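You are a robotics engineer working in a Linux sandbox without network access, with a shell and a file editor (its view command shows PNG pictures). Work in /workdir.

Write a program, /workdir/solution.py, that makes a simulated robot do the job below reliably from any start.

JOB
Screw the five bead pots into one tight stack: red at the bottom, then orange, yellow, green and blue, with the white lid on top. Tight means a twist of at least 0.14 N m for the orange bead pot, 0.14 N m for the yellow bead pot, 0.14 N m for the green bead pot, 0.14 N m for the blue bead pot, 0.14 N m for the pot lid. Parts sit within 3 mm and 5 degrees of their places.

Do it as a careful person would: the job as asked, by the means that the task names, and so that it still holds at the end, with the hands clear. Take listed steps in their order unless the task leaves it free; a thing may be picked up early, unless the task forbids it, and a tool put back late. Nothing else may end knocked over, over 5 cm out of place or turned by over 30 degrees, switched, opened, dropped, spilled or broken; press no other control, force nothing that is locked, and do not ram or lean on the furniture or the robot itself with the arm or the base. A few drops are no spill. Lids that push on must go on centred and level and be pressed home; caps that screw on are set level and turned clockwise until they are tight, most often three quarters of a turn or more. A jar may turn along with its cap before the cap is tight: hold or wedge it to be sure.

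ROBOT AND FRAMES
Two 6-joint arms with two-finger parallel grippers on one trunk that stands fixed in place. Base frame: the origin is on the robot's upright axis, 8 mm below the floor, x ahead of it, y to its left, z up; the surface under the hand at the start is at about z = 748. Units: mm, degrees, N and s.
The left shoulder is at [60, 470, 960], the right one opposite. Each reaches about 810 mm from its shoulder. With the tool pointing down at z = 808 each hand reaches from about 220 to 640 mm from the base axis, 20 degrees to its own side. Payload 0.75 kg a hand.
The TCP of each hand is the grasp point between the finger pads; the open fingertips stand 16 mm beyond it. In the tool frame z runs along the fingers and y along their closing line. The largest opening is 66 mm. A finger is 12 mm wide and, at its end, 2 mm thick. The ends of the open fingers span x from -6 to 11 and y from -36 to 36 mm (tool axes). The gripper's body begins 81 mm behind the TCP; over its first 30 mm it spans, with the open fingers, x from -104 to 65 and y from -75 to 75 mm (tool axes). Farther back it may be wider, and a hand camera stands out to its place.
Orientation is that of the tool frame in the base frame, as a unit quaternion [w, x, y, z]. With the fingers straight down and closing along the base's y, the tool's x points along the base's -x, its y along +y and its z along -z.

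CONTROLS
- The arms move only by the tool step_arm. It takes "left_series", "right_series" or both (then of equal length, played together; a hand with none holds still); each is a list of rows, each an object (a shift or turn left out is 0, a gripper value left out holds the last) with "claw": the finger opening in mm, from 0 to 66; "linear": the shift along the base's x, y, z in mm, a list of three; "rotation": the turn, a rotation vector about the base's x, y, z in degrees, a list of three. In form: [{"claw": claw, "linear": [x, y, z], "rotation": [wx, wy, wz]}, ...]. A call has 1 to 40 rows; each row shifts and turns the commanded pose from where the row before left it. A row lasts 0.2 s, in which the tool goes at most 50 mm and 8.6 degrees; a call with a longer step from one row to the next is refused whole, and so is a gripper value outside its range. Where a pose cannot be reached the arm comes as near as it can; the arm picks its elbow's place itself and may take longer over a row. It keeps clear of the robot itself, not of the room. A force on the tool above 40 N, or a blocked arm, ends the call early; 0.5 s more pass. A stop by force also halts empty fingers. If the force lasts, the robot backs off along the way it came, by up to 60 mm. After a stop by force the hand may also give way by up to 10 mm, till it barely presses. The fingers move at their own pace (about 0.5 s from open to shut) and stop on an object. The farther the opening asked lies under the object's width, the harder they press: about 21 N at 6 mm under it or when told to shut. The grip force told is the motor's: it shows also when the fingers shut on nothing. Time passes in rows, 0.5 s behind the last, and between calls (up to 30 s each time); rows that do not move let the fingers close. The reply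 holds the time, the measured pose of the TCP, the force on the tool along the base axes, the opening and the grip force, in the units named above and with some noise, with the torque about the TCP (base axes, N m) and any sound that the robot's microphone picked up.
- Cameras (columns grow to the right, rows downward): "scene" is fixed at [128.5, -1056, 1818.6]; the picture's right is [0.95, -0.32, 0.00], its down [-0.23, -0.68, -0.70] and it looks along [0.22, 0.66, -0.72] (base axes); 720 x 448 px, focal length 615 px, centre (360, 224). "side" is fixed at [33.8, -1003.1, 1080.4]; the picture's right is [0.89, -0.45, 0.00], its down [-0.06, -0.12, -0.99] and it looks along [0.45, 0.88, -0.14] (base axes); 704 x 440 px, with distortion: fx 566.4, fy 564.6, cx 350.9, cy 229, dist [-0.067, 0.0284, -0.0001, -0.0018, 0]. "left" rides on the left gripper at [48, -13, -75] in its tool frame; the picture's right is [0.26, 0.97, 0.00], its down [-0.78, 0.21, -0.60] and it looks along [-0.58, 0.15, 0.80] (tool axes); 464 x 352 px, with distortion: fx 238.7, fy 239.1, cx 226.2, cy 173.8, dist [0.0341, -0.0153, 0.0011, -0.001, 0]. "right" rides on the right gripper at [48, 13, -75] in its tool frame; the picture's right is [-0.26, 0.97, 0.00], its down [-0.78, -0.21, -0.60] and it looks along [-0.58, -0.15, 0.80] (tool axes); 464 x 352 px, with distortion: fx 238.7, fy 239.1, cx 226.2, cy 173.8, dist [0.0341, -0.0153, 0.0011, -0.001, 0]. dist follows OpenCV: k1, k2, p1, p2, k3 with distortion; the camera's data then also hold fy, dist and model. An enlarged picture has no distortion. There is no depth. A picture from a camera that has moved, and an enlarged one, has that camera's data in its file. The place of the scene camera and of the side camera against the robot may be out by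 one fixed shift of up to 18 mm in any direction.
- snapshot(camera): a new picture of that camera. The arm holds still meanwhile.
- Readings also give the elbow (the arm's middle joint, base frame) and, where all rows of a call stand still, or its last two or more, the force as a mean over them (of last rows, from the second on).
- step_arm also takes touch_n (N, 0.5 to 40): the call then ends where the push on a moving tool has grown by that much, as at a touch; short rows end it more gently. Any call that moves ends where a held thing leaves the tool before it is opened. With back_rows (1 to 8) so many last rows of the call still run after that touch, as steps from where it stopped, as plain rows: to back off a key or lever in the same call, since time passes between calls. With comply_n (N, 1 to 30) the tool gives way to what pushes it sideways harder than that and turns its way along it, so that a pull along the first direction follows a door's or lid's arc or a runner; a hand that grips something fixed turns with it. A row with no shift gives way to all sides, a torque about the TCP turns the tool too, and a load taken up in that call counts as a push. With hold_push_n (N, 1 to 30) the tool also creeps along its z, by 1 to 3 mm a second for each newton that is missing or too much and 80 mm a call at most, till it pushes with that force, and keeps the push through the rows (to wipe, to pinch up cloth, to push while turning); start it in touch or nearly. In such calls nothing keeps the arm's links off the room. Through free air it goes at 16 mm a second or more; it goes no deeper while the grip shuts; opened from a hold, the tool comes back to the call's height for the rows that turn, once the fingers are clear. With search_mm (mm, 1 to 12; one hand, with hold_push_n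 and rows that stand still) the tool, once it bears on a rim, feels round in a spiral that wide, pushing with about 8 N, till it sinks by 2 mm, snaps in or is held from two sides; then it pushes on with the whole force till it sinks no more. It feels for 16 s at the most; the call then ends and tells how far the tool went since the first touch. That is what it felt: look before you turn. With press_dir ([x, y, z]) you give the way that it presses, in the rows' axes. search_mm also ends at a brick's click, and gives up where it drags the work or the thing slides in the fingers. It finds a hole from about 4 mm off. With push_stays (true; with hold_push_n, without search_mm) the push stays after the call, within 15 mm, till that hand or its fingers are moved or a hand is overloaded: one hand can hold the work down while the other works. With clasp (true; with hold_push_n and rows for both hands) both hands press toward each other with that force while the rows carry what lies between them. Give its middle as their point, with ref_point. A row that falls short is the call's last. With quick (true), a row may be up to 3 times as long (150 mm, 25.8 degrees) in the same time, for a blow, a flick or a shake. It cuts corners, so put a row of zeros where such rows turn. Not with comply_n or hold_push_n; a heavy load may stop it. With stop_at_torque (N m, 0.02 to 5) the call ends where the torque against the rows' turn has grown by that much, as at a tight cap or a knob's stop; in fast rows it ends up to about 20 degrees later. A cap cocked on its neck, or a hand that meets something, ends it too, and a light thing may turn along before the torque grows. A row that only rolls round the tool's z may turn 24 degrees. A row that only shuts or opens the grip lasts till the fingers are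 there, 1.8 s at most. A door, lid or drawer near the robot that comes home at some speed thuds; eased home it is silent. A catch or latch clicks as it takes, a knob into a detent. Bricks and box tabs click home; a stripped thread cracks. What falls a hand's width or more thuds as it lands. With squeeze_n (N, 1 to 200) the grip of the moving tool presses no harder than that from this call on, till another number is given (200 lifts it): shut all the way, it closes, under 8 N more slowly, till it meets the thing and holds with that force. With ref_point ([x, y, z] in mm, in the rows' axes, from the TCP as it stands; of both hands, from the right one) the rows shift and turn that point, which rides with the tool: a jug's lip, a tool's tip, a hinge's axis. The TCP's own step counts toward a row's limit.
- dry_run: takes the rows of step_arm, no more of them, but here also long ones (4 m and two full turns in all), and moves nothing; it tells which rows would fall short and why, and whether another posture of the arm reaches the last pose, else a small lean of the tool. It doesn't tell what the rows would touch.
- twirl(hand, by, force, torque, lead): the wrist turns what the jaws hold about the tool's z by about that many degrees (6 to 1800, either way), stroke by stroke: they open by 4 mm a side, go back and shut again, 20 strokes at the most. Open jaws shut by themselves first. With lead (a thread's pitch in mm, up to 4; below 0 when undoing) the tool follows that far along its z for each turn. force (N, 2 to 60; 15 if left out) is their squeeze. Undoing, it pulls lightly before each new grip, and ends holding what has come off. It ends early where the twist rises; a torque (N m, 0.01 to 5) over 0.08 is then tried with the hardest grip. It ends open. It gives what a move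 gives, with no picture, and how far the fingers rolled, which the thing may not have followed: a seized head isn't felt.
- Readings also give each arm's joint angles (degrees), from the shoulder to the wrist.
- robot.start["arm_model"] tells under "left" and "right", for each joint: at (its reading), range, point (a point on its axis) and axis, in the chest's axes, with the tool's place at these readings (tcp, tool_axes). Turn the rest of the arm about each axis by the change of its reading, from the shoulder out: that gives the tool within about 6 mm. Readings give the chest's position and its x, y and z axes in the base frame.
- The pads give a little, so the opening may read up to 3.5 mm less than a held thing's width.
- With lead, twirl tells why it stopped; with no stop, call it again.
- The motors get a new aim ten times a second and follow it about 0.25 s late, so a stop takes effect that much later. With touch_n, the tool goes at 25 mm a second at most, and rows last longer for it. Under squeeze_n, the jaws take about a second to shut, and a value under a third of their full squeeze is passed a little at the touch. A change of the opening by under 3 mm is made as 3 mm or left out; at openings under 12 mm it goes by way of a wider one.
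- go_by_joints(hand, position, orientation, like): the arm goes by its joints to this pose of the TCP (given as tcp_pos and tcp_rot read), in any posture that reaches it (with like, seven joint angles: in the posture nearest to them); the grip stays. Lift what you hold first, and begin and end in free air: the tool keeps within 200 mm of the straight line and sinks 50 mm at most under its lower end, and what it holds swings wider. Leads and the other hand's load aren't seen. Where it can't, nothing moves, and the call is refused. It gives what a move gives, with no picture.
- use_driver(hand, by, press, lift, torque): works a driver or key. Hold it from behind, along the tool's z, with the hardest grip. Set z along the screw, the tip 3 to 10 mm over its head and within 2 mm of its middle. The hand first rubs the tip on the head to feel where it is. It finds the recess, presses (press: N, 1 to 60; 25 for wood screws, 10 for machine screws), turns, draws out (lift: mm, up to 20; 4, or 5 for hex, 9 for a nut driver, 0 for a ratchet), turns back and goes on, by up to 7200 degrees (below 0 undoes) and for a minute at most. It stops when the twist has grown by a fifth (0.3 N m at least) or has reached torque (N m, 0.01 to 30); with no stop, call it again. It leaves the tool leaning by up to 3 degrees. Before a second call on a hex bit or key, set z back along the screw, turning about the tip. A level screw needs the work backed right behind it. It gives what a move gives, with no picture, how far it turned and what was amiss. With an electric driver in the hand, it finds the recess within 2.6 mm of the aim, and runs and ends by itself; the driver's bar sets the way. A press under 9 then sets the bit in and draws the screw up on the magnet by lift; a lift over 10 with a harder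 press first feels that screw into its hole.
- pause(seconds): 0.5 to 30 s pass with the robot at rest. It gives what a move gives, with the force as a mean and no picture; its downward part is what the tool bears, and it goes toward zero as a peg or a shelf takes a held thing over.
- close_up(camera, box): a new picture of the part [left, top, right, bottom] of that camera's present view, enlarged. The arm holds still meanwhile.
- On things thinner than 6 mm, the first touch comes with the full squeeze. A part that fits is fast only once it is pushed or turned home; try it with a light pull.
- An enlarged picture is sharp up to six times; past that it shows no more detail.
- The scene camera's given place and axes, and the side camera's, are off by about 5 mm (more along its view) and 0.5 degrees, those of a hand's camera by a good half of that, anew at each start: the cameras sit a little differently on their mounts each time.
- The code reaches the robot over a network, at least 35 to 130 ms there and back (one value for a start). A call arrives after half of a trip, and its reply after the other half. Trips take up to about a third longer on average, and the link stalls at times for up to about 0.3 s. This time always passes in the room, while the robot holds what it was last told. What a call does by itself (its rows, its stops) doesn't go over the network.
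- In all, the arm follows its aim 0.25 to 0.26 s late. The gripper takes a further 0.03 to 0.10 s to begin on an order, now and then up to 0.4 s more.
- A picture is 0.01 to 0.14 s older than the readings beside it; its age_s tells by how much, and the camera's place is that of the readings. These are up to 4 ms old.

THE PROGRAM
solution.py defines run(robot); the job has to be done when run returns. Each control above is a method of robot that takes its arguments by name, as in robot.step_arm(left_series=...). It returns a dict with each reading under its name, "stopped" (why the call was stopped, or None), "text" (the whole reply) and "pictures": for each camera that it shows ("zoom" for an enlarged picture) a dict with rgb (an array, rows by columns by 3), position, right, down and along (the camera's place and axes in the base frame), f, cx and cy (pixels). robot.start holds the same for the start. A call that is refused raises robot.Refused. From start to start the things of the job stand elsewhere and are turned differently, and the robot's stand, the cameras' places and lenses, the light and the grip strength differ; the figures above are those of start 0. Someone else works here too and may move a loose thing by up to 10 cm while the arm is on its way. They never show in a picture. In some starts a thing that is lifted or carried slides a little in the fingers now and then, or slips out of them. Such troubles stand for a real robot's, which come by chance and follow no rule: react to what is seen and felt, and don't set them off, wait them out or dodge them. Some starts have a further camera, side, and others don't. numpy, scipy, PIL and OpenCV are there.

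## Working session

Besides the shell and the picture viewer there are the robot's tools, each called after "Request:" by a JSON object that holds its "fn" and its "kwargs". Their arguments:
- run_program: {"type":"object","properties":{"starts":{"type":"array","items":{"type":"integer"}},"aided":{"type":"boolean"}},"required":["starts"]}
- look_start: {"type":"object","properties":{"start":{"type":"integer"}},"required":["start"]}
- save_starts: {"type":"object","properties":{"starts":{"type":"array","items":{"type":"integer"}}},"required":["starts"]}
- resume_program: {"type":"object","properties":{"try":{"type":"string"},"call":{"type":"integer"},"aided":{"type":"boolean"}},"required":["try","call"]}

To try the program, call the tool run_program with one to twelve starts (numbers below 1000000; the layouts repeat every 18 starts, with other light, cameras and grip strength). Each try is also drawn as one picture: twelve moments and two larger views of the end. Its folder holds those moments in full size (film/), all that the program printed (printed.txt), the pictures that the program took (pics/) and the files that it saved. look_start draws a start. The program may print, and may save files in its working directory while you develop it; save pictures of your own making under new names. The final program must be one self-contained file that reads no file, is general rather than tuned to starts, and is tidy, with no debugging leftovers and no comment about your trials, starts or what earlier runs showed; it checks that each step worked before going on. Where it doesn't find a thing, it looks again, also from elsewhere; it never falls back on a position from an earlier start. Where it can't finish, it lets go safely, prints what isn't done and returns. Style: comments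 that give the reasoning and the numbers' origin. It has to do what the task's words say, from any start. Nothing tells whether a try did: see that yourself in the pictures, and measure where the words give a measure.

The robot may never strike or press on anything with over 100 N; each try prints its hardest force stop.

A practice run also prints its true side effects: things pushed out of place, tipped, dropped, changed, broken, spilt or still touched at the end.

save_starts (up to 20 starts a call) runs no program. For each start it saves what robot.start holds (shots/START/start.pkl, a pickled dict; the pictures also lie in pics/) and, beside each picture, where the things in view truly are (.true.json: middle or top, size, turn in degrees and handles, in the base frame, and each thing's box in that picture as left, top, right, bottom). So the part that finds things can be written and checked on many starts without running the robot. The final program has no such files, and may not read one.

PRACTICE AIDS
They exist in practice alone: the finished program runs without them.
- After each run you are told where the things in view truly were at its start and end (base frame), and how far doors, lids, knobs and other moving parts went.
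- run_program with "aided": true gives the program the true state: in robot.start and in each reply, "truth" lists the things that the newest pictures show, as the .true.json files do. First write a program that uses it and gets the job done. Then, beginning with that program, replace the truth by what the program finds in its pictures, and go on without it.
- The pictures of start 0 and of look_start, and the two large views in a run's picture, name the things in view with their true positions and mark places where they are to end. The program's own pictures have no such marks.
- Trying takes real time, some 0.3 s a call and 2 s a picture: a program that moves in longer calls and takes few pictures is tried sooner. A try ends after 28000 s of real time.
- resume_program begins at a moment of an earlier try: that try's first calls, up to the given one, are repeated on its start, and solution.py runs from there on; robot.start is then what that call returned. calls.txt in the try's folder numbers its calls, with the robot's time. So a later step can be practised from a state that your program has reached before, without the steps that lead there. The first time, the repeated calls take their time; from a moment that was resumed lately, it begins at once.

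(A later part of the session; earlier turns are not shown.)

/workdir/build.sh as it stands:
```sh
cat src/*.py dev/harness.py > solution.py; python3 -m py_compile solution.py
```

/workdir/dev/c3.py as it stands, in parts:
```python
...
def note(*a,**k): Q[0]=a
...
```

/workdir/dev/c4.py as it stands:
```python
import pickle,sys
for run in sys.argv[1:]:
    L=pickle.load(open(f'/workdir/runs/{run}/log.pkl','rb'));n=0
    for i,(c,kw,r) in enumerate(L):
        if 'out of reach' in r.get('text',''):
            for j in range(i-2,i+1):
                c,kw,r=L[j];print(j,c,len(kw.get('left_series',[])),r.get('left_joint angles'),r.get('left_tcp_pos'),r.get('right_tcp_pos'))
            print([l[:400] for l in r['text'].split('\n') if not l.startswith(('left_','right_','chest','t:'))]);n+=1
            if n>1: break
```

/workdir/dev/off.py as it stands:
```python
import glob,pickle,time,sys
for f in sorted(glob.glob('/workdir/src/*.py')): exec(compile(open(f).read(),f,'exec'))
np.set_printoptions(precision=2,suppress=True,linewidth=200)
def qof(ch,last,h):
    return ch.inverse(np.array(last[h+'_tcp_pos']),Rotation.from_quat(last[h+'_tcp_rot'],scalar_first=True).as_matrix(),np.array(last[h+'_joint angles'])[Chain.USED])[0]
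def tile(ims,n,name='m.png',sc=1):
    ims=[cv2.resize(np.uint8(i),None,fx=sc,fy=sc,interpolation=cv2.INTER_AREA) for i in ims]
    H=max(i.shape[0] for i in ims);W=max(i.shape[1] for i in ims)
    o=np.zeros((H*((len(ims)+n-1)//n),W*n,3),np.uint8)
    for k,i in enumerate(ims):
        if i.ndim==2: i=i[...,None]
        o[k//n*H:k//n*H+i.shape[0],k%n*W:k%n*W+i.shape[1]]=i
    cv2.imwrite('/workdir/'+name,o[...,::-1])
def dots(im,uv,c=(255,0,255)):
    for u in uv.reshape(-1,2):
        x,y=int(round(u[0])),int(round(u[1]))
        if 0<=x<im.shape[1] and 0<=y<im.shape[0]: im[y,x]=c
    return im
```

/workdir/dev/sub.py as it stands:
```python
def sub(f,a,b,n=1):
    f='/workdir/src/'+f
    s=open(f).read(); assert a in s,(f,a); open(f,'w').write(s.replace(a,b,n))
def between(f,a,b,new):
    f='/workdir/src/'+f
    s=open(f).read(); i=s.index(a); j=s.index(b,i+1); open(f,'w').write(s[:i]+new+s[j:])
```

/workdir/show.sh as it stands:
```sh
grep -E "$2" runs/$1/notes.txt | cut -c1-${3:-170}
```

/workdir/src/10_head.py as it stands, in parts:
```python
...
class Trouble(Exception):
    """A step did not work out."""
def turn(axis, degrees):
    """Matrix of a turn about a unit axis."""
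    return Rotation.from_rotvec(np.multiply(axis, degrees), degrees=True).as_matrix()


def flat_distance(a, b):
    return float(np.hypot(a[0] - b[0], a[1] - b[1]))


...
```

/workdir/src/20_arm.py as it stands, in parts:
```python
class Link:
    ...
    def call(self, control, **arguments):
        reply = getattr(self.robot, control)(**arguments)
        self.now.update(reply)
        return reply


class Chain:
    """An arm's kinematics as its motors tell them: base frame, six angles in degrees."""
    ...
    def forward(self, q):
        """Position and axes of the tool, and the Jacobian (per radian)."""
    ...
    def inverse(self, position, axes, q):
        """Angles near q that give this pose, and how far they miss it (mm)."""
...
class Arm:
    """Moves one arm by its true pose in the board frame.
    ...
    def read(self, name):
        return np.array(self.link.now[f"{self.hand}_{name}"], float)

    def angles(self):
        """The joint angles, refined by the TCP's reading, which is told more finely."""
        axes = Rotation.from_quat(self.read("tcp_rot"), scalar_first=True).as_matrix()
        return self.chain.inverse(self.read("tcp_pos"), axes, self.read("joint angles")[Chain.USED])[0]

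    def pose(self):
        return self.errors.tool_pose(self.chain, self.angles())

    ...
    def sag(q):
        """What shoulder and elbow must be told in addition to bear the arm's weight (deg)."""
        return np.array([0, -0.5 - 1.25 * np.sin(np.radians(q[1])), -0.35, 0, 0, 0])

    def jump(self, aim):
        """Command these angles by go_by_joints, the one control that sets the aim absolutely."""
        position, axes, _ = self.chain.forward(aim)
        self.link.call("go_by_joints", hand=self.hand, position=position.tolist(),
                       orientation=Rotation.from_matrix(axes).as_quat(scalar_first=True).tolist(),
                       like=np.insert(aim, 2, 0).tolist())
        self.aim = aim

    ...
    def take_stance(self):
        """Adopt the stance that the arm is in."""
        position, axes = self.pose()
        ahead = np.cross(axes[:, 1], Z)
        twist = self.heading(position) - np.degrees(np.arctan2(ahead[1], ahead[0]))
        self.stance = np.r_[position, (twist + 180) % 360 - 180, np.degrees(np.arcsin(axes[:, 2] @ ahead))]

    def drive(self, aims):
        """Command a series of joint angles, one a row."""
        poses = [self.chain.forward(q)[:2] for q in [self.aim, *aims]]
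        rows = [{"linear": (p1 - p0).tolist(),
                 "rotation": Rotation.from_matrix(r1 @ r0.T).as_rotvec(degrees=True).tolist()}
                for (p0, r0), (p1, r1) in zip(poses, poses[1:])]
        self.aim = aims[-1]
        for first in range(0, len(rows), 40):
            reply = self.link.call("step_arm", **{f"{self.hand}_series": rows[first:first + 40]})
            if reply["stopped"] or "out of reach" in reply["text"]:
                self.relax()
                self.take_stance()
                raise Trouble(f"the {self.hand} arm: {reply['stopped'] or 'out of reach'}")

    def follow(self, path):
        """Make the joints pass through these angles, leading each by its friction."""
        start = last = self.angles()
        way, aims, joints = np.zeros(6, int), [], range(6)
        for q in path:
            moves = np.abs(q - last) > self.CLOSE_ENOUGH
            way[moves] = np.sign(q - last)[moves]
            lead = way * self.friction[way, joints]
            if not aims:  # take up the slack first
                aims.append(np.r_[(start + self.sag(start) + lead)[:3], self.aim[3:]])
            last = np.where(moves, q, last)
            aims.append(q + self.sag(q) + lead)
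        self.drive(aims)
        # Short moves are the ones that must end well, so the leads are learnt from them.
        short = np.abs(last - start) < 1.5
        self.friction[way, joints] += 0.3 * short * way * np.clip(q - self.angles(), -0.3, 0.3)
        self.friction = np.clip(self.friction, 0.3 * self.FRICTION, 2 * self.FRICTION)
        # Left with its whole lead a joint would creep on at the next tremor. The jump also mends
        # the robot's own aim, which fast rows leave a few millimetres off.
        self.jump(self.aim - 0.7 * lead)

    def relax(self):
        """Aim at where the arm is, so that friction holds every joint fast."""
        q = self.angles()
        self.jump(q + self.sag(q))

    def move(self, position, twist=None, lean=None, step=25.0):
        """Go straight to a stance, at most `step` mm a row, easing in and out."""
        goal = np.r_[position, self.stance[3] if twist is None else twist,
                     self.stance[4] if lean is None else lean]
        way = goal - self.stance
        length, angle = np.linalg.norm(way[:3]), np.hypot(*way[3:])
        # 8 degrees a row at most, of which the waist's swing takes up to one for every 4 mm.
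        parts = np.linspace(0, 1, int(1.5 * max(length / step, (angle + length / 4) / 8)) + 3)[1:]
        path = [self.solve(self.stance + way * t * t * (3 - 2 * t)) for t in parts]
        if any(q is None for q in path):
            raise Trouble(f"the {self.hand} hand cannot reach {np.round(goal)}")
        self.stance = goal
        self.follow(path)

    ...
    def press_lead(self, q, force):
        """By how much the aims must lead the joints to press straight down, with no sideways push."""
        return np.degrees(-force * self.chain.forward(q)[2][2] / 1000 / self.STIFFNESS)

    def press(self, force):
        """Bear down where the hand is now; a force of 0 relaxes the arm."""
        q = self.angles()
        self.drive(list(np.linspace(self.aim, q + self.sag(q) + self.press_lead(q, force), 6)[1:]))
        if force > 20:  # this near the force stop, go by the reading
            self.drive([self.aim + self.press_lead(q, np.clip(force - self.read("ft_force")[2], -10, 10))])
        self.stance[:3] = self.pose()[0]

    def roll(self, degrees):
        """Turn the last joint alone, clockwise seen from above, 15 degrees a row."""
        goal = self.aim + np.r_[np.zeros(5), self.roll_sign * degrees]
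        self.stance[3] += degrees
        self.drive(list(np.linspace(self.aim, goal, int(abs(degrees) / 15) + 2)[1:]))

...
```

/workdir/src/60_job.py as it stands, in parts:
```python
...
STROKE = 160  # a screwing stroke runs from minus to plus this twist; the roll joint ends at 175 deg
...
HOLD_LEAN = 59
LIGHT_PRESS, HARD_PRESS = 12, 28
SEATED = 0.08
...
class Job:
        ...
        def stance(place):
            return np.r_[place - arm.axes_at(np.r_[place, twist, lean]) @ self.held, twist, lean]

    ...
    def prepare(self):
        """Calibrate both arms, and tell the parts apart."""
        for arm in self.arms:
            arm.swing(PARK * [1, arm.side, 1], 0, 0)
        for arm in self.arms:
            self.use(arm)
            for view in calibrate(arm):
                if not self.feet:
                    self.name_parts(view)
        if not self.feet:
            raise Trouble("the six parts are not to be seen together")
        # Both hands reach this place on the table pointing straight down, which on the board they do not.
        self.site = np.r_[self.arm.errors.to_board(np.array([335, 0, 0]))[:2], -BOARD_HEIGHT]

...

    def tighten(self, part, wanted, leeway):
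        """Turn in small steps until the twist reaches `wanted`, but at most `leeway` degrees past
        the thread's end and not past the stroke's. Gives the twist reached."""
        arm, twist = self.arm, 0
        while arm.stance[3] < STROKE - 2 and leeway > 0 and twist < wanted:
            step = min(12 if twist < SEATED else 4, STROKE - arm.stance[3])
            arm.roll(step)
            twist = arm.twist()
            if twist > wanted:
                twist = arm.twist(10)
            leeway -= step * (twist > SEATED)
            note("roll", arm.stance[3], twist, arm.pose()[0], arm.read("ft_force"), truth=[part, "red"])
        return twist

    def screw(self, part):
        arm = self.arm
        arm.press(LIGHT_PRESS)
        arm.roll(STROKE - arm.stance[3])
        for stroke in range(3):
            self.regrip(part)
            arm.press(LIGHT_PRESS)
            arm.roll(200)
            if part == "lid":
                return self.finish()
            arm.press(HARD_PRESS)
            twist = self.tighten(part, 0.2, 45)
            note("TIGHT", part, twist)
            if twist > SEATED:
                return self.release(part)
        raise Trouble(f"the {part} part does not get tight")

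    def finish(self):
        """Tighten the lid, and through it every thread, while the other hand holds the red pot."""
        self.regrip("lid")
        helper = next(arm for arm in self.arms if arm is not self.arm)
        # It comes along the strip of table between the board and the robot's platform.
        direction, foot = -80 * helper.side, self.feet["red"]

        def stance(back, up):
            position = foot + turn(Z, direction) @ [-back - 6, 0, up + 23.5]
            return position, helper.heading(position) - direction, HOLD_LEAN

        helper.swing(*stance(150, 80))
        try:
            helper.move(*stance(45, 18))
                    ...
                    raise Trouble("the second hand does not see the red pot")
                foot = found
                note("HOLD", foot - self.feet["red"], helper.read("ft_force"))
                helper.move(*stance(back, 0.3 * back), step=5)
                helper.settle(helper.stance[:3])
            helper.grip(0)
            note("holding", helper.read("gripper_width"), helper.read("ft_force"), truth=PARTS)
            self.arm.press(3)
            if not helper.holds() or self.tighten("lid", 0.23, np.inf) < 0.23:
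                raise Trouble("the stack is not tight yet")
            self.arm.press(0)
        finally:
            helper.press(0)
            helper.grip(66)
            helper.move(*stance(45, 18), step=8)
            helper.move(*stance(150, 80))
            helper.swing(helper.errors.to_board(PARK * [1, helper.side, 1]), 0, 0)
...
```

```bash
cd /workdir; python3 dev/c4.py 028_start6 | cut -c1-220; for s in 2 5 7; do echo == $s; awk '/HOLD/{p=1} p' runs/028_start$s/notes.txt | grep -v ' loc ' | cut -c1-150 | sed 's/\[[^]]*\] \[[^]]*\] | lid/lid/' ; done; python3 - <<'E'
import pickle
for s in (2,9):
    L=pickle.load(open(f'/workdir/runs/028_start{s}/log.pkl','rb'))
    for c,kw,r in L[-2:]: print(s,c,kw.get('hand'),r.get('left_joint angles'),r.get('left_tcp_pos'),r.get('right_joint angles'),r.get('right_tcp_pos'))
E
tail -1 runs/028_start2/calls.txt | cut -c1-300;  tail -1 runs/028_start9/calls.txt | cut -c1-300
```

```text
1009 close_up 0 None None None
1010 go_by_joints 0 [45.5, 15.8, 0.0, 147.1, -42.4, -45.1, 10.6] [250.3, 140.4, 841.6] [298.2, -1.3, 897.3]
1011 step_arm 10 [50.3, 25.1, 0.0, 139.2, -36.9, -44.6, 8.9] [255.9, 101.7, 811.1] [298.2, -1.3, 897.3]
["left hand out of reach, approached as far as the arm can: row 6 (row 6: the arm would meet the robot's body; short by 20.0 mm and 0.0 degrees)", "left joints allow a turn about the tool's z of: [0.0, -130.0]"]
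1013 step_arm 5 [50.4, 25.1, 0.0, 139.2, -36.9, -44.6, 9.0] [255.9, 101.7, 811.1] [298.2, -1.3, 897.3]
1014 step_arm 1 [50.4, 25.1, 0.0, 139.2, -36.9, -44.6, 9.0] [255.9, 101.7, 811.1] [298.2, -1.4, 897.3]
1015 step_arm 16 [50.5, 25.5, 0.0, 138.2, -37.6, -43.9, 9.6] [257.6, 98.0, 809.8] [298.2, -1.4, 897.3]
["left hand out of reach, approached as far as the arm can: row 4 (row 4: the arm would meet the robot's body; short by 4.0 mm and 0.0 degrees)", "left joints allow a turn about the tool's z of: [0.0, -130.0]"]
== 2
#981 HOLD [ 1.8  2.7 -5.4] [-0.7  1.2  0.7]
#991 settle 3 [-0.4  0.7  0.3] [  8.5 -48.2]
#992 HOLD [ 1.9  2.  -5.4] [ 0.1 -1.8 -1.7]
== 5
#930 HOLD [ 0.7  0.6 -3.4] [-1.5  0.7  0. ]
#936 settle 1 [ 0.1 -0.5  0.5] [  8.4 -48.3]
#937 HOLD [ 1.1  0.6 -3.2] [-1.   0.2  0.6]
#941 settle 0 [-0.2  0.1  0.2] [  8.6 -48.3]
#942 holding 48.6 [ 1.2 -0.2 -0.7] | red 316 18 751 y115 t0 | ora 316 18 779 y145 t0 | yel 316 18 807 y116 t0 | gre 316 18 835 y-163 t0 | blu 316 18 8
#958 roll -148.00 0.24 lid 315 17 881 y-73 t0 | red 316 18 751 y114 t0
#971 MEASURE lid [-1.5  0.7 27.4] | lid 316 15 881 y-73 t0 | blu 316 15 864 y172 t0 | red 316 15 751 y114 t0
== 7
#939 HOLD [-2.4  1.5  0.2] [-0.4  0.2  0.3]
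#943 settle 0 [ 0.3  0.9 -0.9] [  8.7 -48.2]
#944 HOLD [-1.9  0.9  0.4] [0.2 0.2 0. ]
#962 settle 7 [ 0.5  1.4 -1.1] [  8.7 -48.1]
#963 holding 48.8 [ 0.   1.2 -0.4] | red 328 -1 756 y91 t0 | ora 328 -1 784 y121 t0 | yel 329 0 813 y111 t0 | gre 329 0 841 y-165 t0 | blu 329 0 869 y
#969 roll -148.00 0.07 lid 329 0 887 y-75 t0 | red 328 -1 756 y91 t0
#974 roll -136.00 0.19 lid 329 0 887 y-87 t0 | red 328 -1 756 y91 t0
#979 roll -132.00 0.22 lid 329 0 887 y-91 t0 | red 328 -1 756 y91 t0
#984 roll -128.00 0.23 lid 329 0 886 y-94 t0 | red 328 -1 756 y91 t0
#989 roll -124.00 0.21 lid 329 0 886 y-98 t0 | red 328 -1 756 y91 t0
#1004 roll -120.00 0.18 lid 329 0 886 y-103 t0 | red 328 -1 756 y91 t0
#1019 roll -116.00 0.18 lid 328 0 886 y-106 t0 | red 328 -1 756 y91 t0
#1024 roll -112.00 0.23 lid 328 -1 886 y-110 t0 | red 328 -1 756 y91 t0
#1039 roll -108.00 0.15 lid 328 0 886 y-114 t0 | red 328 -1 756 y91 t0
#1054 roll -104.00 0.19 lid 328 -1 886 y-118 t0 | red 328 -1 756 y91 t0
#1069 roll -100.00 0.21 lid 328 -1 886 y-122 t0 | red 328 -1 756 y91 t0
#1084 roll -96.00 0.28 lid 327 -1 886 y-124 t0 | red 327 -1 756 y91 t0
#1097 MEASURE lid [ 0.3  0.3 27.6] | lid 327 -2 886 y-124 t0 | blu 327 -2 869 y148 t0 | red 327 -2 756 y90 t0
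2 go_by_joints left [34.1, 17.2, 0.0, 141.4, -65.6, -47.9, 18.9] [283.2, 155.9, 847.5] [62.7, 40.4, 0.0, 58.2, -0.8, 81.4, -160.8] [308.5, 5.6, 905.7]
2 go_by_joints left [18.0, -21.3, 0.0, 129.0, -1.8, 73.1, -3.6] [280.4, 404.9, 969.8] [62.7, 40.4, 0.0, 58.2, -0.8, 81.4, -160.8] [308.4, 5.6, 905.7]
9 go_by_joints left [33.7, 21.0, 0.0, 136.4, -69.1, -47.6, 23.6] [298.5, 145.1, 837.7] [59.1, 40.2, 0.0, 59.9, 3.0, 82.2, -160.2] [321.0, -12.8, 898.4]
9 go_by_joints left [17.8, -21.4, 0.0, 128.1, -2.4, 74.3, 0.6] [281.2, 407.2, 975.2] [59.1, 40.2, 0.0, 59.9, 3.0, 82.2, -160.2] [321.0, -12.8, 898.4]
1000 1275.9 s go_by_joints
951 1237.8 s go_by_joints
```

```bash
cd /workdir && cat > dev/sum.py <<'E'
# per run: drift of the stack per phase, thread angles, troubles
import re,sys,pickle,glob,numpy as np
for d in sum([sorted(glob.glob('/workdir/runs/'+a+'*')) for a in sys.argv[1:]],[]):
    L=pickle.load(open(d+'/log.pkl','rb'));T={};H=[]
    for c,kw,r in L:
        for t in r.get('truth') or []:
            if 'pot' in t['name'] and 'board' not in t['name']: T[t['name'].replace('pot ','').split()[0]]=t
        H.append(dict(T))
    N=[l.split() for l in open(d+'/notes.txt')];P=['red','orange','yellow','green','blue','lid']
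    out=[];dr=[]
    for b,p in zip(P,P[1:]):
        S=[int(l[0][1:]) for l in N if l[1:3]==['SEAT',p]];M=[int(l[0][1:]) for l in N if l[1:3]==['MEASURE',p]]
        if not S or not M: continue
        s=max(k for k in S if k<M[0]);rel=lambda k:H[k][p]['yaw']-H[k][b]['yaw']
        ang=lambda k:(rel(s)-rel(k))%360+360
        out.append('%s n%d %d/%d'%(p[0],len([k for k in S if k<M[0]]),ang(M[min(1,len(M)-1)]),ang(-1)))
        ks=[S[0],s]+M[:2];xy=[np.array(H[k]['red']['centre'][:2]) for k in ks]
        dr.append(p[0]+' '.join('(%d,%d)'%tuple(b-a) for a,b in zip(xy,xy[1:])))
    print(d[14:],' | '.join(out),'T',[l[3] for l in N if l[1]=='TIGHT'],'grip',[l[-1] for l in N if l[1]=='held'][0]);print('    ',' '.join(dr))
E
python3 dev/sum.py 028 026
```

```text
028_start2 o n2 534/539 | y n2 535/540 | g n2 537/538 | b n2 535/535 | l n2 506/506 T ['0.18', '0.14', '0.16', '0.20'] grip 32.7
     o(-1,-2) (-3,-1) (-5,-3) y(-1,2) (-1,3) (1,7) g(-2,-2) (-1,-1) (-4,-2) b(-1,2) (-1,3) (-3,3) l(0,-2) (-4,-2) (0,0)
028_start5 o n2 532/535 | y n2 533/534 | g n2 533/535 | b n2 535/534 | l n2 514/524 T ['0.18', '0.14', '0.15', '0.11'] grip 31.6
     o(-1,-1) (-1,-1) (-2,-4) y(-2,0) (1,5) (1,9) g(-1,-2) (-1,-1) (-4,-4) b(0,6) (2,1) (2,9) l(-2,0) (0,-1) (0,-2)
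028_start6 o n2 535/540 | y n2 533/540 | g n2 534/539 | b n2 535/539 | l n2 508/540 T ['0.18', '0.22', '0.16', '0.09'] grip 32.9
     o(0,0) (-3,-1) (-8,1) y(1,0) (-4,2) (-3,3) g(0,-1) (-4,-2) (-6,-1) b(-2,1) (-1,2) (-7,1) l(-1,-3) (-1,1) (-2,-2)
028_start7 o n2 531/540 | y n2 533/541 | g n2 534/540 | b n2 533/540 | l n2 506/540 T ['0.15', '0.15', '0.13', '0.20'] grip 27.6
     o(0,0) (-2,-3) (-6,-2) y(1,0) (0,3) (2,3) g(-1,-2) (-1,-1) (0,1) b(0,0) (0,3) (0,5) l(0,-1) (0,-2) (-1,-4)
028_start8 o n2 533/535 | y n2 533/535 | g n2 533/536 | b n2 536/536 | l n2 516/527 T ['0.15', '0.17', '0.15', '0.16'] grip 24.5
     o(-1,-3) (-3,-1) (-2,-1) y(0,1) (-2,2) (0,4) g(0,0) (0,-2) (-9,6) b(-1,-1) (0,4) (-2,4) l(0,-1) (0,-1) (0,0)
028_start9 o n2 536/540 | y n2 539/539 | g n2 533/535 | b n2 534/534 | l n2 504/504 T ['0.15', '0.21', '0.20', '0.21'] grip 33.1
     o(2,0) (-1,-6) (2,-6) y(0,1) (-2,3) (-1,5) g(1,0) (1,-2) (0,-5) b(0,1) (-2,4) (-1,4) l(1,-3) (0,-2) (1,-4)
026_start2 o n2 534/540 | y n2 536/539 | g n2 534/541 | b n2 536/540 | l n3 514/540 T ['0.18', '0.20', '0.15', '0.15'] grip 33.0
     o(-1,-3) (-3,-1) (-6,-2) y(0,0) (-1,3) (0,4) g(-1,-2) (-2,-1) (-5,-1) b(0,0) (-2,2) (-2,4) l(-2,-2) (-1,0) (0,-2)
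026_start3 o n2 536/384 | y n2 539/536 | g n2 540/605 | b n2 534/522 | l n2 512/636 T ['0.16', '0.20', '0.19', '0.15'] grip 33.3
     o(0,1) (1,-5) (2,-3) y(0,1) (1,5) (0,4) g(-3,-2) (-1,-2) (-1,0) b(-1,0) (0,4) (3,8) l(-1,-1) (0,-3) (0,-1)
026_start4 o n2 534/539 | y n2 534/541 | g n2 533/538 | b n2 535/536 | l n2 488/534 T ['0.17', '0.22', '0.13', '0.22'] grip 32.8
     o(0,0) (0,-1) (-2,-3) y(0,0) (-1,3) (-2,3) g(0,2) (-2,-2) (-5,-3) b(0,1) (-1,2) (-2,4) l(1,-3) (-1,0) (-1,-3)
```

```bash
cd /workdir && cat > dev/c6.py <<'E'
exec(open('/workdir/dev/off.py').read())
for run in sys.argv[1:]:
    L=pickle.load(open(f'/workdir/runs/{run}/log.pkl','rb'))
    for h in('left','right'):
        ch=Chain(L[0][2],h);P=None;D=[];acc=[]
        for i,(c,kw,r) in enumerate(L):
            if c!='pause' and acc:
                q=qof(ch,acc[-1],h);aim=ch.inverse(P,R,q)[0];J=ch.forward(q)[2].copy();J[:3]/=1000
                w=np.mean([np.r_[a[h+'_ft_force'],a[h+'_moment']] for a in acc],0)
                if w[2]>12: D.append(np.r_[aim-q-Arm.sag(q),np.degrees(-J.T@w/Arm.STIFFNESS),np.degrees(-J[2]*w[2]/Arm.STIFFNESS),w[2],i])
                acc=[]
            if c=='go_by_joints' and kw['hand']==h: P=np.array(kw['position']);R=Rotation.from_quat(kw['orientation'],scalar_first=True).as_matrix()
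            if c=='step_arm' and P is not None:
                for row in kw.get(h+'_series',[]): P=P+row.get('linear',0);R=turn(row.get('rotation',[0,0,0]),1)@R
            if c=='pause': acc.append(r)
        D=np.array(D);first=np.r_[True,np.diff(D[:,-1])>40]
        for nm,E in(('first',D[first]),('last',D[np.roll(first,-1)])): m=E.mean(0);print(run,h[0],nm,'lead',m[[1,2,4]],'read',m[[7,8,10]],'ideal',m[[13,14,16]],'F %.0f'%m[18])
E
python3 dev/c6.py 028_start6 028_start5 028_start8; sh show.sh 028_start5 idle;  sh show.sh 028_start8 'idle|roll -'
```

```text
028_start6 l first lead [3.8  1.99 0.21] read [2.86 1.88 0.89] ideal [ 2.73  1.69 -0.07] F 24
028_start6 l last lead [ 3.84  1.68 -0.04] read [ 3.04  1.89 -0.33] ideal [ 3.07  1.89 -0.16] F 27
028_start6 r first lead [3.98 1.92 0.54] read [3.13 2.15 1.25] ideal [3.01 1.83 0.09] F 26
028_start6 r last lead [ 3.71  2.21 -0.32] read [3.21 2.01 0.44] ideal [ 3.15  1.91 -0.03] F 27
028_start5 l first lead [3.84 2.22 0.33] read [2.97 2.14 1.71] ideal [2.84 1.8  0.31] F 25
028_start5 l last lead [3.76 1.78 0.13] read [3.03 1.95 0.78] ideal [2.93 1.85 0.22] F 26
028_start5 r first lead [3.76 1.73 0.14] read [2.96 1.85 0.31] ideal [ 2.9   1.74 -0.22] F 25
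028_start5 r last lead [3.6  1.59 0.02] read [2.83 1.79 0.26] ideal [ 2.77  1.65 -0.27] F 24
028_start8 l first lead [3.85 1.86 0.45] read [2.99 2.04 0.95] ideal [ 2.9   1.81 -0.03] F 25
028_start8 l last lead [3.74 1.77 0.14] read [3.16 2.06 0.41] ideal [ 3.12  1.94 -0.11] F 27
028_start8 r first lead [3.91 1.64 0.44] read [2.84 1.86 0.69] ideal [ 2.75  1.65 -0.13] F 24
028_start8 r last lead [3.74 1.57 0.32] read [2.86 1.82 0.64] ideal [ 2.76  1.65 -0.18] F 24
#19 idle 0.04
#66 idle 0.03
#19 idle 0.03
#66 idle 0.03
#966 roll -148.00 0.28 [-213.2   -4.7  152.7] [-0.5 -1.3  1.7] | lid 312 9 882 y-75 t1 | red 314 10 751 y109 t1
```

```bash
cd /workdir
python3 - <<'E'
exec(open('/workdir/dev/sub.py').read())
f='20_arm.py'
sub(f,'''        reply = getattr(self.robot, control)(**arguments)
''','''        try:
            reply = getattr(self.robot, control)(**arguments)
        except self.robot.Refused as refusal:
            raise Trouble(f"{control} was refused: {refusal}") from None
''')
sub(f,"self.jump(self.aim - 0.7 * lead)","self.rest_at(self.aim - 0.7 * lead)")
sub(f,'''        q = self.angles()
        self.jump(q + self.sag(q))

    def move''','''        q = self.angles()
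        self.rest_at(q + self.sag(q))

    def move''')
sub(f,'''    def relax(self):''','''    def rest_at(self, aim):
        """Set an aim close by: absolutely if the robot allows it there, else by a row."""
        try:
            self.jump(aim)
        except Trouble:
            note("REFUSED")
            self.drive([aim])

    def relax(self):''')
sub(f,'''                self.relax()
                self.take_stance()
''','''                self.aim = self.angles()  # a stop leaves the robot's aim where the arm is
                self.take_stance()
''')
between(f,"    def press(self, force):","    def roll(",'''    def press(self, force):
        """Bear down where the hand is now; a force of 0 relaxes the arm."""
        q = self.angles()
        self.drive(list(np.linspace(self.aim, q + self.sag(q) + self.press_lead(q, force), 6)[1:]))
        if force > 5:
            # The arm gives under the load and bends the wrist, which would drag the stack along.
            q = self.angles()
            missing = np.clip(force - self.read("ft_force")[2], -10, 10)
            self.drive([np.r_[(self.aim + self.press_lead(q, missing))[:3], (q + self.press_lead(q, force))[3:]]])
        self.stance[:3] = self.pose()[0]

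''')
between(f,"    def relax(self):","    def move(","")
f='60_job.py'
sub(f,"= 12, 28","= 8, 28")
sub(f,"-80 * helper.side","-90 * helper.side")
sub(f,"[335, 0, 0]","[340, 0, 0]")
between(f,"    def tighten(","    def screw(",'''    def tighten(self, part, wanted, leeway):
        """Turn in small steps until the twist reaches `wanted`, but at most `leeway` degrees past
        the thread's end and not past the stroke's. Gives the twist reached."""
        arm, twist = self.arm, 0
        while arm.stance[3] < STROKE - 2 and leeway > 0 and twist < wanted:
            step = min(12 if twist < SEATED else 5 if twist < 0.17 else 3, STROKE - arm.stance[3])
            arm.roll(step)
            twist = arm.twist()
            if twist > wanted:
                twist = arm.twist(8)
            leeway -= step * (twist > SEATED)
            note("roll", arm.stance[3], twist, arm.pose()[0] - arm.stance[:3], arm.read("ft_force"), truth=[part, "red"])
            if twist > 0.28 and flat_distance(arm.pose()[0], arm.stance) > 5:
                break  # weak fingers slip, and roll off sideways
        return twist

''')
sub(f,'self.tighten("lid", 0.23, np.inf) < 0.23','self.tighten("lid", 0.42, 120) < 0.28')
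E
sh build.sh
```

```text
(no output)
```

Request:
{"fn": "run_program", "kwargs": {"starts": [10,11,12,13,14,15,16,17], "aided": true}}

```text
start 10: the program ran to its end; ended at 1421 s after 1075 calls; force stops 0; side effects: none; picture: runs/029_start10/film.png
truly, at the start (base frame, mm): red bead pot middle [510.0, 38.0, 758.0], turned -88.0 degrees; orange bead pot middle [556.0, -161.0, 758.0], turned -88.0 degrees; yellow bead pot middle [477.0, 157.0, 758.0], turned -88.0 degrees; green bead pot middle [484.0, -83.0, 758.0], turned -88.0 degrees; blue bead pot middle [544.0, 239.0, 758.0], turned -88.0 degrees; pot lid middle [573.0, -35.0, 747.0], turned -88.0 degrees; bead pot board middle [510.0, 38.0, 737.0], turned -88.0 degrees
truly, at the end (base frame, mm): red bead pot middle [337.0, -17.0, 750.0], turned -84.0 degrees; orange bead pot middle [337.0, -17.0, 778.0], turned -64.0 degrees; yellow bead pot middle [337.0, -17.0, 806.0], turned -38.0 degrees; green bead pot middle [337.0, -17.0, 834.0], turned 61.0 degrees; blue bead pot middle [337.0, -17.0, 863.0], turned 70.0 degrees; pot lid middle [337.0, -17.0, 880.0], turned -164.0 degrees
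the green part is not in the fingers

start 11: the program ran to its end; ended at 1416 s after 1073 calls; force stops 0; side effects: none; picture: runs/029_start11/film.png
truly, at the start (base frame, mm): red bead pot middle [525.0, 28.0, 762.0], turned -87.0 degrees; orange bead pot middle [576.0, -170.0, 762.0], turned -87.0 degrees; yellow bead pot middle [489.0, 146.0, 762.0], turned -87.0 degrees; green bead pot middle [501.0, -94.0, 762.0], turned -87.0 degrees; blue bead pot middle [554.0, 229.0, 762.0], turned -87.0 degrees; pot lid middle [589.0, -44.0, 751.0], turned -87.0 degrees; bead pot board middle [525.0, 28.0, 741.0], turned -87.0 degrees
truly, at the end (base frame, mm): red bead pot middle [329.0, -2.0, 754.0], turned -18.0 degrees; orange bead pot middle [329.0, -2.0, 782.0], turned 0.0 degrees; yellow bead pot middle [329.0, -2.0, 810.0], turned 52.0 degrees; green bead pot middle [329.0, -2.0, 839.0], turned 141.0 degrees; blue bead pot middle [329.0, -2.0, 867.0], turned 136.0 degrees; pot lid middle [329.0, -2.0, 884.0], turned -131.0 degrees

start 12: the program ran to its end; ended at 1401 s after 1081 calls; force stops 0; side effects: none; picture: runs/029_start12/film.png
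truly, at the start (base frame, mm): red bead pot middle [517.0, 10.0, 762.0], turned -87.0 degrees; orange bead pot middle [567.0, -188.0, 762.0], turned -87.0 degrees; yellow bead pot middle [480.0, 128.0, 762.0], turned -87.0 degrees; green bead pot middle [493.0, -112.0, 762.0], turned -87.0 degrees; blue bead pot middle [546.0, 212.0, 762.0], turned -87.0 degrees; pot lid middle [581.0, -62.0, 752.0], turned -87.0 degrees; brass rod middle [462.0, -849.0, 805.0], turned -88.0 degrees; brass rod middle [464.0, -897.0, 805.0], turned -88.0 degrees; slate foot middle [352.0, -901.0, 759.0], turned -88.0 degrees; sun catcher board middle [352.0, -901.0, 742.0], turned -88.0 degrees; rod block middle [464.0, -897.0, 755.0], turned -88.0 degrees; top rail middle [252.0, -905.0, 761.0], turned -88.0 degrees; brass rod middle [466.0, -944.0, 805.0], turned -88.0 degrees; bead pot board middle [517.0, 10.0, 742.0], turned -87.0 degrees
truly, at the end (base frame, mm): red bead pot middle [321.0, -4.0, 754.0], turned -154.0 degrees; orange bead pot middle [321.0, -4.0, 783.0], turned -130.0 degrees; yellow bead pot middle [321.0, -4.0, 811.0], turned -74.0 degrees; green bead pot middle [321.0, -4.0, 839.0], turned 57.0 degrees; blue bead pot middle [321.0, -4.0, 867.0], turned 57.0 degrees; pot lid middle [321.0, -4.0, 885.0], turned 150.0 degrees
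#756 !! ['stopped (right hand): the held thing left the tool; the commanded pose is now the measured']
the lid part is not in the fingers

start 13: the program ran to its end; ended at 1448 s after 1130 calls; force stops 0; side effects: none; picture: runs/029_start13/film.png
truly, at the start (base frame, mm): red bead pot middle [505.0, 42.0, 769.0], turned -87.0 degrees; orange bead pot middle [555.0, -156.0, 769.0], turned -87.0 degrees; yellow bead pot middle [469.0, 160.0, 769.0], turned -87.0 degrees; green bead pot middle [481.0, -80.0, 769.0], turned -87.0 degrees; blue bead pot middle [535.0, 243.0, 769.0], turned -87.0 degrees; pot lid middle [568.0, -30.0, 758.0], turned -87.0 degrees; brass rod middle [492.0, -836.0, 812.0], turned -86.0 degrees; brass rod middle [496.0, -884.0, 812.0], turned -86.0 degrees; slate foot middle [384.0, -891.0, 765.0], turned -86.0 degrees; sun catcher board middle [384.0, -891.0, 748.0], turned -86.0 degrees; top rail middle [284.0, -898.0, 767.0], turned -86.0 degrees; rod block middle [496.0, -884.0, 761.0], turned -86.0 degrees; rail rest middle [284.0, -898.0, 757.0], turned -86.0 degrees; brass rod middle [499.0, -932.0, 812.0], turned -86.0 degrees; bead pot board middle [505.0, 42.0, 748.0], turned -87.0 degrees
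truly, at the end (base frame, mm): red bead pot middle [348.0, 3.0, 761.0], turned 56.0 degrees; orange bead pot middle [348.0, 3.0, 789.0], turned 76.0 degrees; yellow bead pot middle [348.0, 3.0, 818.0], turned 54.0 degrees; green bead pot middle [348.0, 3.0, 846.0], turned 77.0 degrees; blue bead pot middle [348.0, 3.0, 874.0], turned 93.0 degrees; pot lid middle [348.0, 3.0, 891.0], turned -171.0 degrees

start 14: the program ran to its end; ended at 1433 s after 1140 calls; force stops 0; side effects: none; picture: runs/029_start14/film.png
truly, at the start (base frame, mm): red bead pot middle [541.0, -11.0, 767.0], turned -90.0 degrees; orange bead pot middle [580.0, -211.0, 767.0], turned -90.0 degrees; yellow bead pot middle [511.0, 109.0, 767.0], turned -90.0 degrees; green bead pot middle [511.0, -131.0, 767.0], turned -90.0 degrees; blue bead pot middle [581.0, 189.0, 767.0], turned -90.0 degrees; pot lid middle [601.0, -86.0, 756.0], turned -90.0 degrees; bead pot board middle [541.0, -11.0, 746.0], turned -90.0 degrees
truly, at the end (base frame, mm): red bead pot middle [326.0, -11.0, 759.0], turned 0.0 degrees; orange bead pot middle [326.0, -11.0, 787.0], turned -1.0 degrees; yellow bead pot middle [326.0, -11.0, 815.0], turned 36.0 degrees; green bead pot middle [326.0, -11.0, 843.0], turned 128.0 degrees; blue bead pot middle [326.0, -11.0, 871.0], turned 117.0 degrees; pot lid middle [326.0, -11.0, 889.0], turned -162.0 degrees

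start 15: the program ran to its end; ended at 1400 s after 1130 calls; force stops 0; side effects: none; picture: runs/029_start15/film.png
truly, at the start (base frame, mm): red bead pot middle [507.0, 30.0, 761.0], turned -86.0 degrees; orange bead pot middle [562.0, -166.0, 761.0], turned -86.0 degrees; yellow bead pot middle [469.0, 148.0, 761.0], turned -86.0 degrees; green bead pot middle [486.0, -91.0, 761.0], turned -86.0 degrees; blue bead pot middle [533.0, 233.0, 761.0], turned -86.0 degrees; pot lid middle [573.0, -40.0, 750.0], turned -86.0 degrees; brass rod middle [461.0, -838.0, 804.0], turned -88.0 degrees; brass rod middle [463.0, -886.0, 804.0], turned -88.0 degrees; slate foot middle [351.0, -890.0, 757.0], turned -88.0 degrees; sun catcher board middle [351.0, -890.0, 740.0], turned -88.0 degrees; rod block middle [463.0, -886.0, 753.0], turned -88.0 degrees; brass rod middle [464.0, -934.0, 804.0], turned -88.0 degrees; bead pot board middle [507.0, 30.0, 740.0], turned -86.0 degrees
truly, at the end (base frame, mm): red bead pot middle [335.0, -9.0, 753.0], turned -6.0 degrees; orange bead pot middle [335.0, -9.0, 781.0], turned 31.0 degrees; yellow bead pot middle [335.0, -9.0, 809.0], turned 49.0 degrees; green bead pot middle [335.0, -9.0, 838.0], turned 109.0 degrees; blue bead pot middle [335.0, -9.0, 866.0], turned 126.0 degrees; pot lid middle [335.0, -9.0, 883.0], turned -135.0 degrees

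start 16: the program ran to its end; ended at 1424 s after 1132 calls; force stops 0; side effects: none; picture: runs/029_start16/film.png
truly, at the start (base frame, mm): red bead pot middle [519.0, -18.0, 767.0], turned -90.0 degrees; orange bead pot middle [558.0, -218.0, 767.0], turned -90.0 degrees; yellow bead pot middle [490.0, 102.0, 767.0], turned -90.0 degrees; green bead pot middle [489.0, -138.0, 767.0], turned -90.0 degrees; blue bead pot middle [560.0, 182.0, 767.0], turned -90.0 degrees; pot lid middle [579.0, -93.0, 756.0], turned -90.0 degrees; bead pot board middle [519.0, -18.0, 746.0], turned -90.0 degrees
truly, at the end (base frame, mm): red bead pot middle [317.0, -6.0, 759.0], turned -22.0 degrees; orange bead pot middle [317.0, -6.0, 787.0], turned -24.0 degrees; yellow bead pot middle [317.0, -6.0, 815.0], turned 10.0 degrees; green bead pot middle [317.0, -6.0, 843.0], turned 133.0 degrees; blue bead pot middle [317.0, -6.0, 871.0], turned 52.0 degrees; pot lid middle [317.0, -6.0, 889.0], turned -156.0 degrees

start 17: the program ran to its end; ended at 1525 s after 1132 calls; force stops 0; side effects: none; picture: runs/029_start17/film.png
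truly, at the start (base frame, mm): red bead pot middle [520.0, 26.0, 768.0], turned -87.0 degrees; orange bead pot middle [569.0, -172.0, 768.0], turned -87.0 degrees; yellow bead pot middle [485.0, 144.0, 768.0], turned -87.0 degrees; green bead pot middle [496.0, -95.0, 768.0], turned -87.0 degrees; blue bead pot middle [551.0, 227.0, 768.0], turned -87.0 degrees; pot lid middle [584.0, -46.0, 757.0], turned -87.0 degrees; bead pot board middle [520.0, 26.0, 747.0], turned -87.0 degrees
truly, at the end (base frame, mm): red bead pot middle [319.0, 4.0, 760.0], turned -51.0 degrees; orange bead pot middle [319.0, 4.0, 788.0], turned -21.0 degrees; yellow bead pot middle [319.0, 4.0, 816.0], turned 27.0 degrees; green bead pot middle [319.0, 4.0, 845.0], turned 161.0 degrees; blue bead pot middle [319.0, 4.0, 873.0], turned 166.0 degrees; pot lid middle [319.0, 4.0, 890.0], turned -109.0 degrees
```

```bash
cd /workdir; cp -r src dev/src_029; python3 dev/sum.py 029; grep -E 'REFUSED|TROUBLE|LOST|None' runs/029*/notes.txt | cut -c10-130;  for d in runs/029*; do awk '/holding/{p=1} p&&/roll/{printf "%s ",$4} END{print ""}' $d/notes.txt; done
```

```text
029_start10 o n2 536/539 | y n2 533/540 | g n2 533/540 | b n2 534/539 | l n2 466/539 T ['0.12', '0.12', '0.14', '0.19'] grip 33.0
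     o(-1,-1) (-1,-2) (-4,0) y(0,1) (1,1) (5,4) g(0,-2) (-5,-1) (-7,-2) b(0,1) (1,3) (2,3) l(1,-3) (-6,-3) (-5,-2)
029_start11 o n2 524/541 | y n2 534/540 | g n2 534/539 | b n2 535/541 | l n2 494/539 T ['0.13', '0.18', '0.15', '0.16'] grip 33.2
     o(0,0) (-1,0) (-1,-2) y(0,1) (0,2) (0,2) g(0,-1) (-5,-2) (-7,1) b(0,1) (1,3) (-1,0) l(0,0) (-5,0) (0,-1)
029_start12 o n2 531/540 | y n2 529/540 | g n2 533/540 | b n2 534/541 | l n2 425/540 T ['0.11', '0.16', '0.09', '0.16'] grip 33.2
     o(0,-1) (-3,-3) (-8,5) y(0,1) (0,2) (2,5) g(0,-1) (-3,-4) (-12,0) b(-1,1) (0,2) (5,6) l(0,-1) (-5,0) (-4,-6)
029_start13 o n2 532/540 | y n2 516/540 | g n2 535/540 | b n2 533/540 | l n2 500/541 T ['0.22', '0.05', '0.17', '0.21', '0.10'] grip 33.2
     o(0,-2) (-3,-2) (0,-2) y(-1,1) (1,4) (0,2) g(1,-1) (0,-1) (-2,-2) b(1,0) (1,3) (4,3) l(-1,-1) (-4,-1) (0,-2)
029_start14 o n2 533/540 | y n2 531/539 | g n2 534/539 | b n2 533/540 | l n2 470/541 T ['0.18', '0.19', '0.15', '0.14'] grip 22.3
     o(0,-1) (1,-2) (-2,-7) y(-1,3) (0,4) (-1,5) g(1,0) (-1,-5) (-2,-4) b(0,1) (-2,3) (-1,0) l(2,-1) (-3,-2) (1,-6)
029_start15 o n2 540/539 | y n2 538/539 | g n2 540/540 | b n2 537/540 | l n2 475/540 T ['0.18', '0.18', '0.16', '0.20'] grip 33.3
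     o(0,0) (-3,-3) (-4,-4) y(0,1) (1,3) (1,4) g(1,0) (-3,-1) (-6,-2) b(0,0) (-1,2) (1,4) l(0,-1) (-1,-3) (-1,-6)
029_start16 o n2 532/539 | y n2 536/540 | g n2 516/541 | b n2 540/540 | l n2 450/540 T ['0.19', '0.20', '0.01', '0.21', '0.19'] grip 33.0
     o(0,-1) (-4,-1) (-7,1) y(0,0) (-2,1) (-3,5) g(1,-1) (-6,-2) (0,-1) b(0,1) (0,3) (-4,2) l(1,-1) (-3,-1) (0,-3)
029_start17 o n2 530/537 | y n2 537/538 | g n2 534/535 | b n2 534/535 | l n2 492/534 T ['0.18', '0.20', '0.21', '0.21'] grip 25.4
     o(0,-1) (-2,-1) (-2,1) y(-1,0) (0,2) (-2,6) g(0,-1) (-2,-1) (-3,1) b(1,-1) (-2,2) (-2,5) l(-1,-1) (-3,-2) (-1,0)
start10/notes.txt:#471 TROUBLE the green part is not in the fingers
start10/notes.txt:#471 LOST green [ -31.7 -122.1   -3.1]
start11/notes.txt:#960 REFUSED
start11/notes.txt:#962 REFUSED
start11/notes.txt:#964 REFUSED
start11/notes.txt:#966 REFUSED
start12/notes.txt:#759 TROUBLE the lid part is not in the fingers
start12/notes.txt:#759 LOST lid [ -11.6 -139.3    8.8]
start12/notes.txt:#926 REFUSED
start12/notes.txt:#928 REFUSED
start12/notes.txt:#930 REFUSED
start14/notes.txt:#1003 REFUSED
start14/notes.txt:#1005 REFUSED
start16/notes.txt:#1022 REFUSED
start16/notes.txt:#1026 REFUSED
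start16/notes.txt:#1028 REFUSED
start16/notes.txt:#1030 REFUSED
start17/notes.txt:#1047 REFUSED
0.14 0.11 0.05 0.04 0.03 0.13 0.16 0.24 0.24 0.26 0.23 0.22 0.23 0.25 0.24 0.26 0.27 0.58 
0.12 0.07 0.10 0.15 0.19 0.22 0.29 0.34 0.33 0.28 0.28 0.22 0.23 0.21 0.60 
0.08 0.03 0.04 0.03 0.02 0.00 0.01 0.08 0.12 0.18 0.19 0.22 0.21 0.23 0.24 0.23 0.22 0.22 0.25 0.24 0.23 0.24 0.23 0.61 
0.16 0.17 0.15 0.18 0.16 0.23 0.24 0.25 0.30 0.29 0.27 0.25 0.26 0.24 0.26 0.38 0.55 
0.22 0.24 0.12 0.07 0.04 0.09 0.12 0.15 0.20 0.23 0.22 0.25 0.23 0.24 0.24 0.24 0.22 0.23 0.25 0.26 0.55 
0.12 0.06 0.01 0.05 0.17 0.22 0.24 0.24 0.23 0.40 0.90 
0.17 0.19 0.13 0.10 0.04 -0.01 0.04 0.04 0.14 0.20 0.23 0.23 0.25 0.48 
0.30 0.30 0.27 0.26 0.18 0.14 0.14 0.17 0.21 0.32 0.49 
```

```bash
cd /workdir && for s in 17 14; do awk '/held lid/{h=$0} /holding/{p=1;print h} p&&/roll/' runs/029_start$s/notes.txt | head -12| cut -c1-130; done; cat > dev/c7.py <<'E'
exec(open('/workdir/dev/off.py').read())
run,h,a,b=sys.argv[1],sys.argv[2],int(sys.argv[3]),int(sys.argv[4])
L=pickle.load(open(f'/workdir/runs/{run}/log.pkl','rb'));o='left' if h=='right' else 'right'
ch=Chain(L[0][2],h);P=None;acc=[]
for i,(c,kw,r) in enumerate(L):
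    if c!='pause' and acc:
        if a<i<b:
            q=qof(ch,acc[-1],h);aim=ch.inverse(P,R,q)[0]
            print(i,aim-q,np.mean([x[h+'_moment'] for x in acc],0),'other',np.mean([np.r_[x[o+'_ft_force'],x[o+'_moment']] for x in acc],0))
        acc=[]
    if c=='go_by_joints' and kw['hand']==h: P=np.array(kw['position']);R=Rotation.from_quat(kw['orientation'],scalar_first=True).as_matrix()
    if c=='step_arm' and P is not None:
        for row in kw.get(h+'_series',[]): P=P+row.get('linear',0);R=turn(row.get('rotation',[0,0,0]),1)@R
    if c=='pause': acc.append(r)
E
python3 dev/c7.py 029_start17 right 1045 1125
```

```text
#1033 held lid [ 0.5 -0.7 19.9] 48.6 24.7
#1055 roll -148.00 0.30 [-0.9 -0.5  0.3] [-0.7 -2.8  4.8] | lid 316 5 891 y-76 t1 | red 318 6 760 y-51 t1
#1060 roll -145.00 0.30 [-0.9 -0.4  0.3] [ 0.  -1.2  4. ] | lid 317 5 891 y-79 t1 | red 319 7 760 y-51 t1
#1065 roll -142.00 0.27 [-0.8 -0.2  0.3] [ 0.4 -0.1  3.8] | lid 317 5 891 y-82 t2 | red 319 7 760 y-51 t1
#1070 roll -139.00 0.26 [-0.7 -0.   0.3] [-0.3 -0.3  3.5] | lid 317 5 891 y-85 t2 | red 320 7 760 y-51 t1
#1075 roll -136.00 0.18 [-0.7  0.1  0.3] [0.  0.5 1.8] | lid 317 5 891 y-88 t2 | red 320 7 760 y-51 t1
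#1080 roll -133.00 0.14 [-1.   0.2  0.3] [-0.2 -0.7  0.6] | lid 317 5 891 y-91 t1 | red 319 7 760 y-51 t1
#1085 roll -128.00 0.14 [-1.   0.4  0.3] [-0.1 -0.1  1. ] | lid 317 5 891 y-96 t1 | red 319 7 760 y-51 t1
#1090 roll -123.00 0.17 [-1.   0.7  0. ] [2.  3.4 5.1] | lid 317 5 891 y-101 t1 | red 319 7 760 y-51 t1
#1095 roll -120.00 0.21 [-1.9  0.5  0.2] [-1.5 -2.  -1.1] | lid 315 5 891 y-104 t1 | red 318 6 760 y-51 t1
#1100 roll -117.00 0.32 [-2.2  0.8  0.1] [-1.2  0.4  1.2] | lid 315 5 891 y-107 t1 | red 318 6 760 y-51 t1
#1113 roll -114.00 0.49 [-1.8  1.   0. ] [0.6 0.9 4.3] | lid 316 5 891 y-109 t1 | red 319 7 760 y-51 t1
#991 held lid [-0.3 -0.3 19.4] 48.5 22.1
#1013 roll -148.00 0.22 [-0.6 -0.5 -0. ] [0.3 0.3 3.5] | lid 326 -12 890 y-77 t1 | red 327 -11 759 y1 t0
#1018 roll -145.00 0.24 [-0.7 -0.8  0.2] [-0.2 -1.1  3.8] | lid 326 -12 890 y-80 t1 | red 327 -11 759 y1 t0
#1023 roll -142.00 0.12 [-1.  -1.   0.2] [-1.1 -2.7  0.3] | lid 326 -12 890 y-83 t1 | red 327 -11 759 y1 t1
#1028 roll -137.00 0.07 [-0.6 -0.6  0.2] [0.6 0.  0.8] | lid 327 -12 890 y-89 t1 | red 328 -11 759 y1 t1
#1033 roll -125.00 0.04 [-0.7 -0.6  0.1] [-0.7 -2.7  0.5] | lid 327 -12 890 y-101 t1 | red 328 -11 759 y1 t1
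#1038 roll -113.00 0.09 [-0.7 -0.6 -0. ] [ 1.   1.1 -0.8] | lid 327 -12 889 y-113 t1 | red 328 -11 759 y1 t1
#1043 roll -108.00 0.12 [-0.6 -0.6  0. ] [ 0.5  0.7 -0.3] | lid 327 -12 889 y-117 t1 | red 328 -11 759 y1 t1
#1048 roll -103.00 0.15 [-0.7 -0.6 -0.1] [0.2 1.5 0.3] | lid 327 -12 889 y-122 t1 | red 328 -11 759 y1 t1
#1053 roll -98.00 0.20 [-0.6 -0.7 -0.1] [0.9 1.3 1.1] | lid 327 -12 889 y-127 t1 | red 327 -11 759 y1 t1
#1058 roll -95.00 0.23 [-0.6 -0.7 -0.1] [2.2 1.1 0. ] | lid 327 -12 889 y-130 t1 | red 327 -11 759 y1 t1
#1063 roll -92.00 0.22 [-0.6 -0.6 -0.4] [1.  0.3 0.5] | lid 327 -12 889 y-133 t1 | red 327 -11 759 y1 t1
1056 [-0.02 -0.97 -0.15  0.1  -0.31  0.86] [0.44 0.07 0.33] other [-0.05  2.85  0.1  -0.87  0.2  -0.27]
1061 [-0.03 -0.99 -0.11  0.12 -0.33  0.65] [0.44 0.11 0.33] other [-0.07  2.85 -0.28 -0.89  0.2  -0.27]
1066 [-0.01 -0.93 -0.2   0.07 -0.19  0.72] [0.38 0.11 0.29] other [ 0.62  3.08 -0.12 -0.88  0.22 -0.28]
1071 [ 0.01 -0.91 -0.24  0.03 -0.09  0.57] [0.41 0.05 0.28] other [ 0.58  2.95 -0.12 -0.79  0.18 -0.27]
1076 [-0.04 -0.86 -0.33  0.15  0.02  0.47] [0.25 0.09 0.2 ] other [ 0.1   2.15  0.   -0.52  0.11 -0.19]
1081 [ 0.01 -0.87 -0.32 -0.07 -0.03  0.53] [ 0.2  -0.02  0.16] other [ 0.6   0.65 -0.12 -0.21 -0.01 -0.1 ]
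1086 [-0.03 -0.89 -0.27  0.03 -0.03  0.51] [0.07 0.08 0.16] other [ 0.05  0.4   0.05 -0.11  0.04 -0.12]
1091 [-0.07 -0.87 -0.36  0.07  0.14  0.53] [-0.05  0.08  0.2 ] other [ 0.05  1.3   0.05 -0.14  0.14 -0.18]
1096 [-0.06 -0.95 -0.19 -0.12 -0.23  0.69] [ 0.2  -0.09  0.23] other [ 0.12  0.22 -0.05 -0.06  0.06 -0.18]
1101 [-0.1  -0.86 -0.36 -0.13 -0.05  0.9 ] [0.21 0.01 0.34] other [ 1.    1.1   0.35 -0.45  0.18 -0.3 ]
1114 [-0.11 -0.82 -0.45 -0.03  0.15  1.24] [ 0.48 -0.03  0.54] other [ 0.74  2.84  0.02 -0.93  0.32 -0.49]
```

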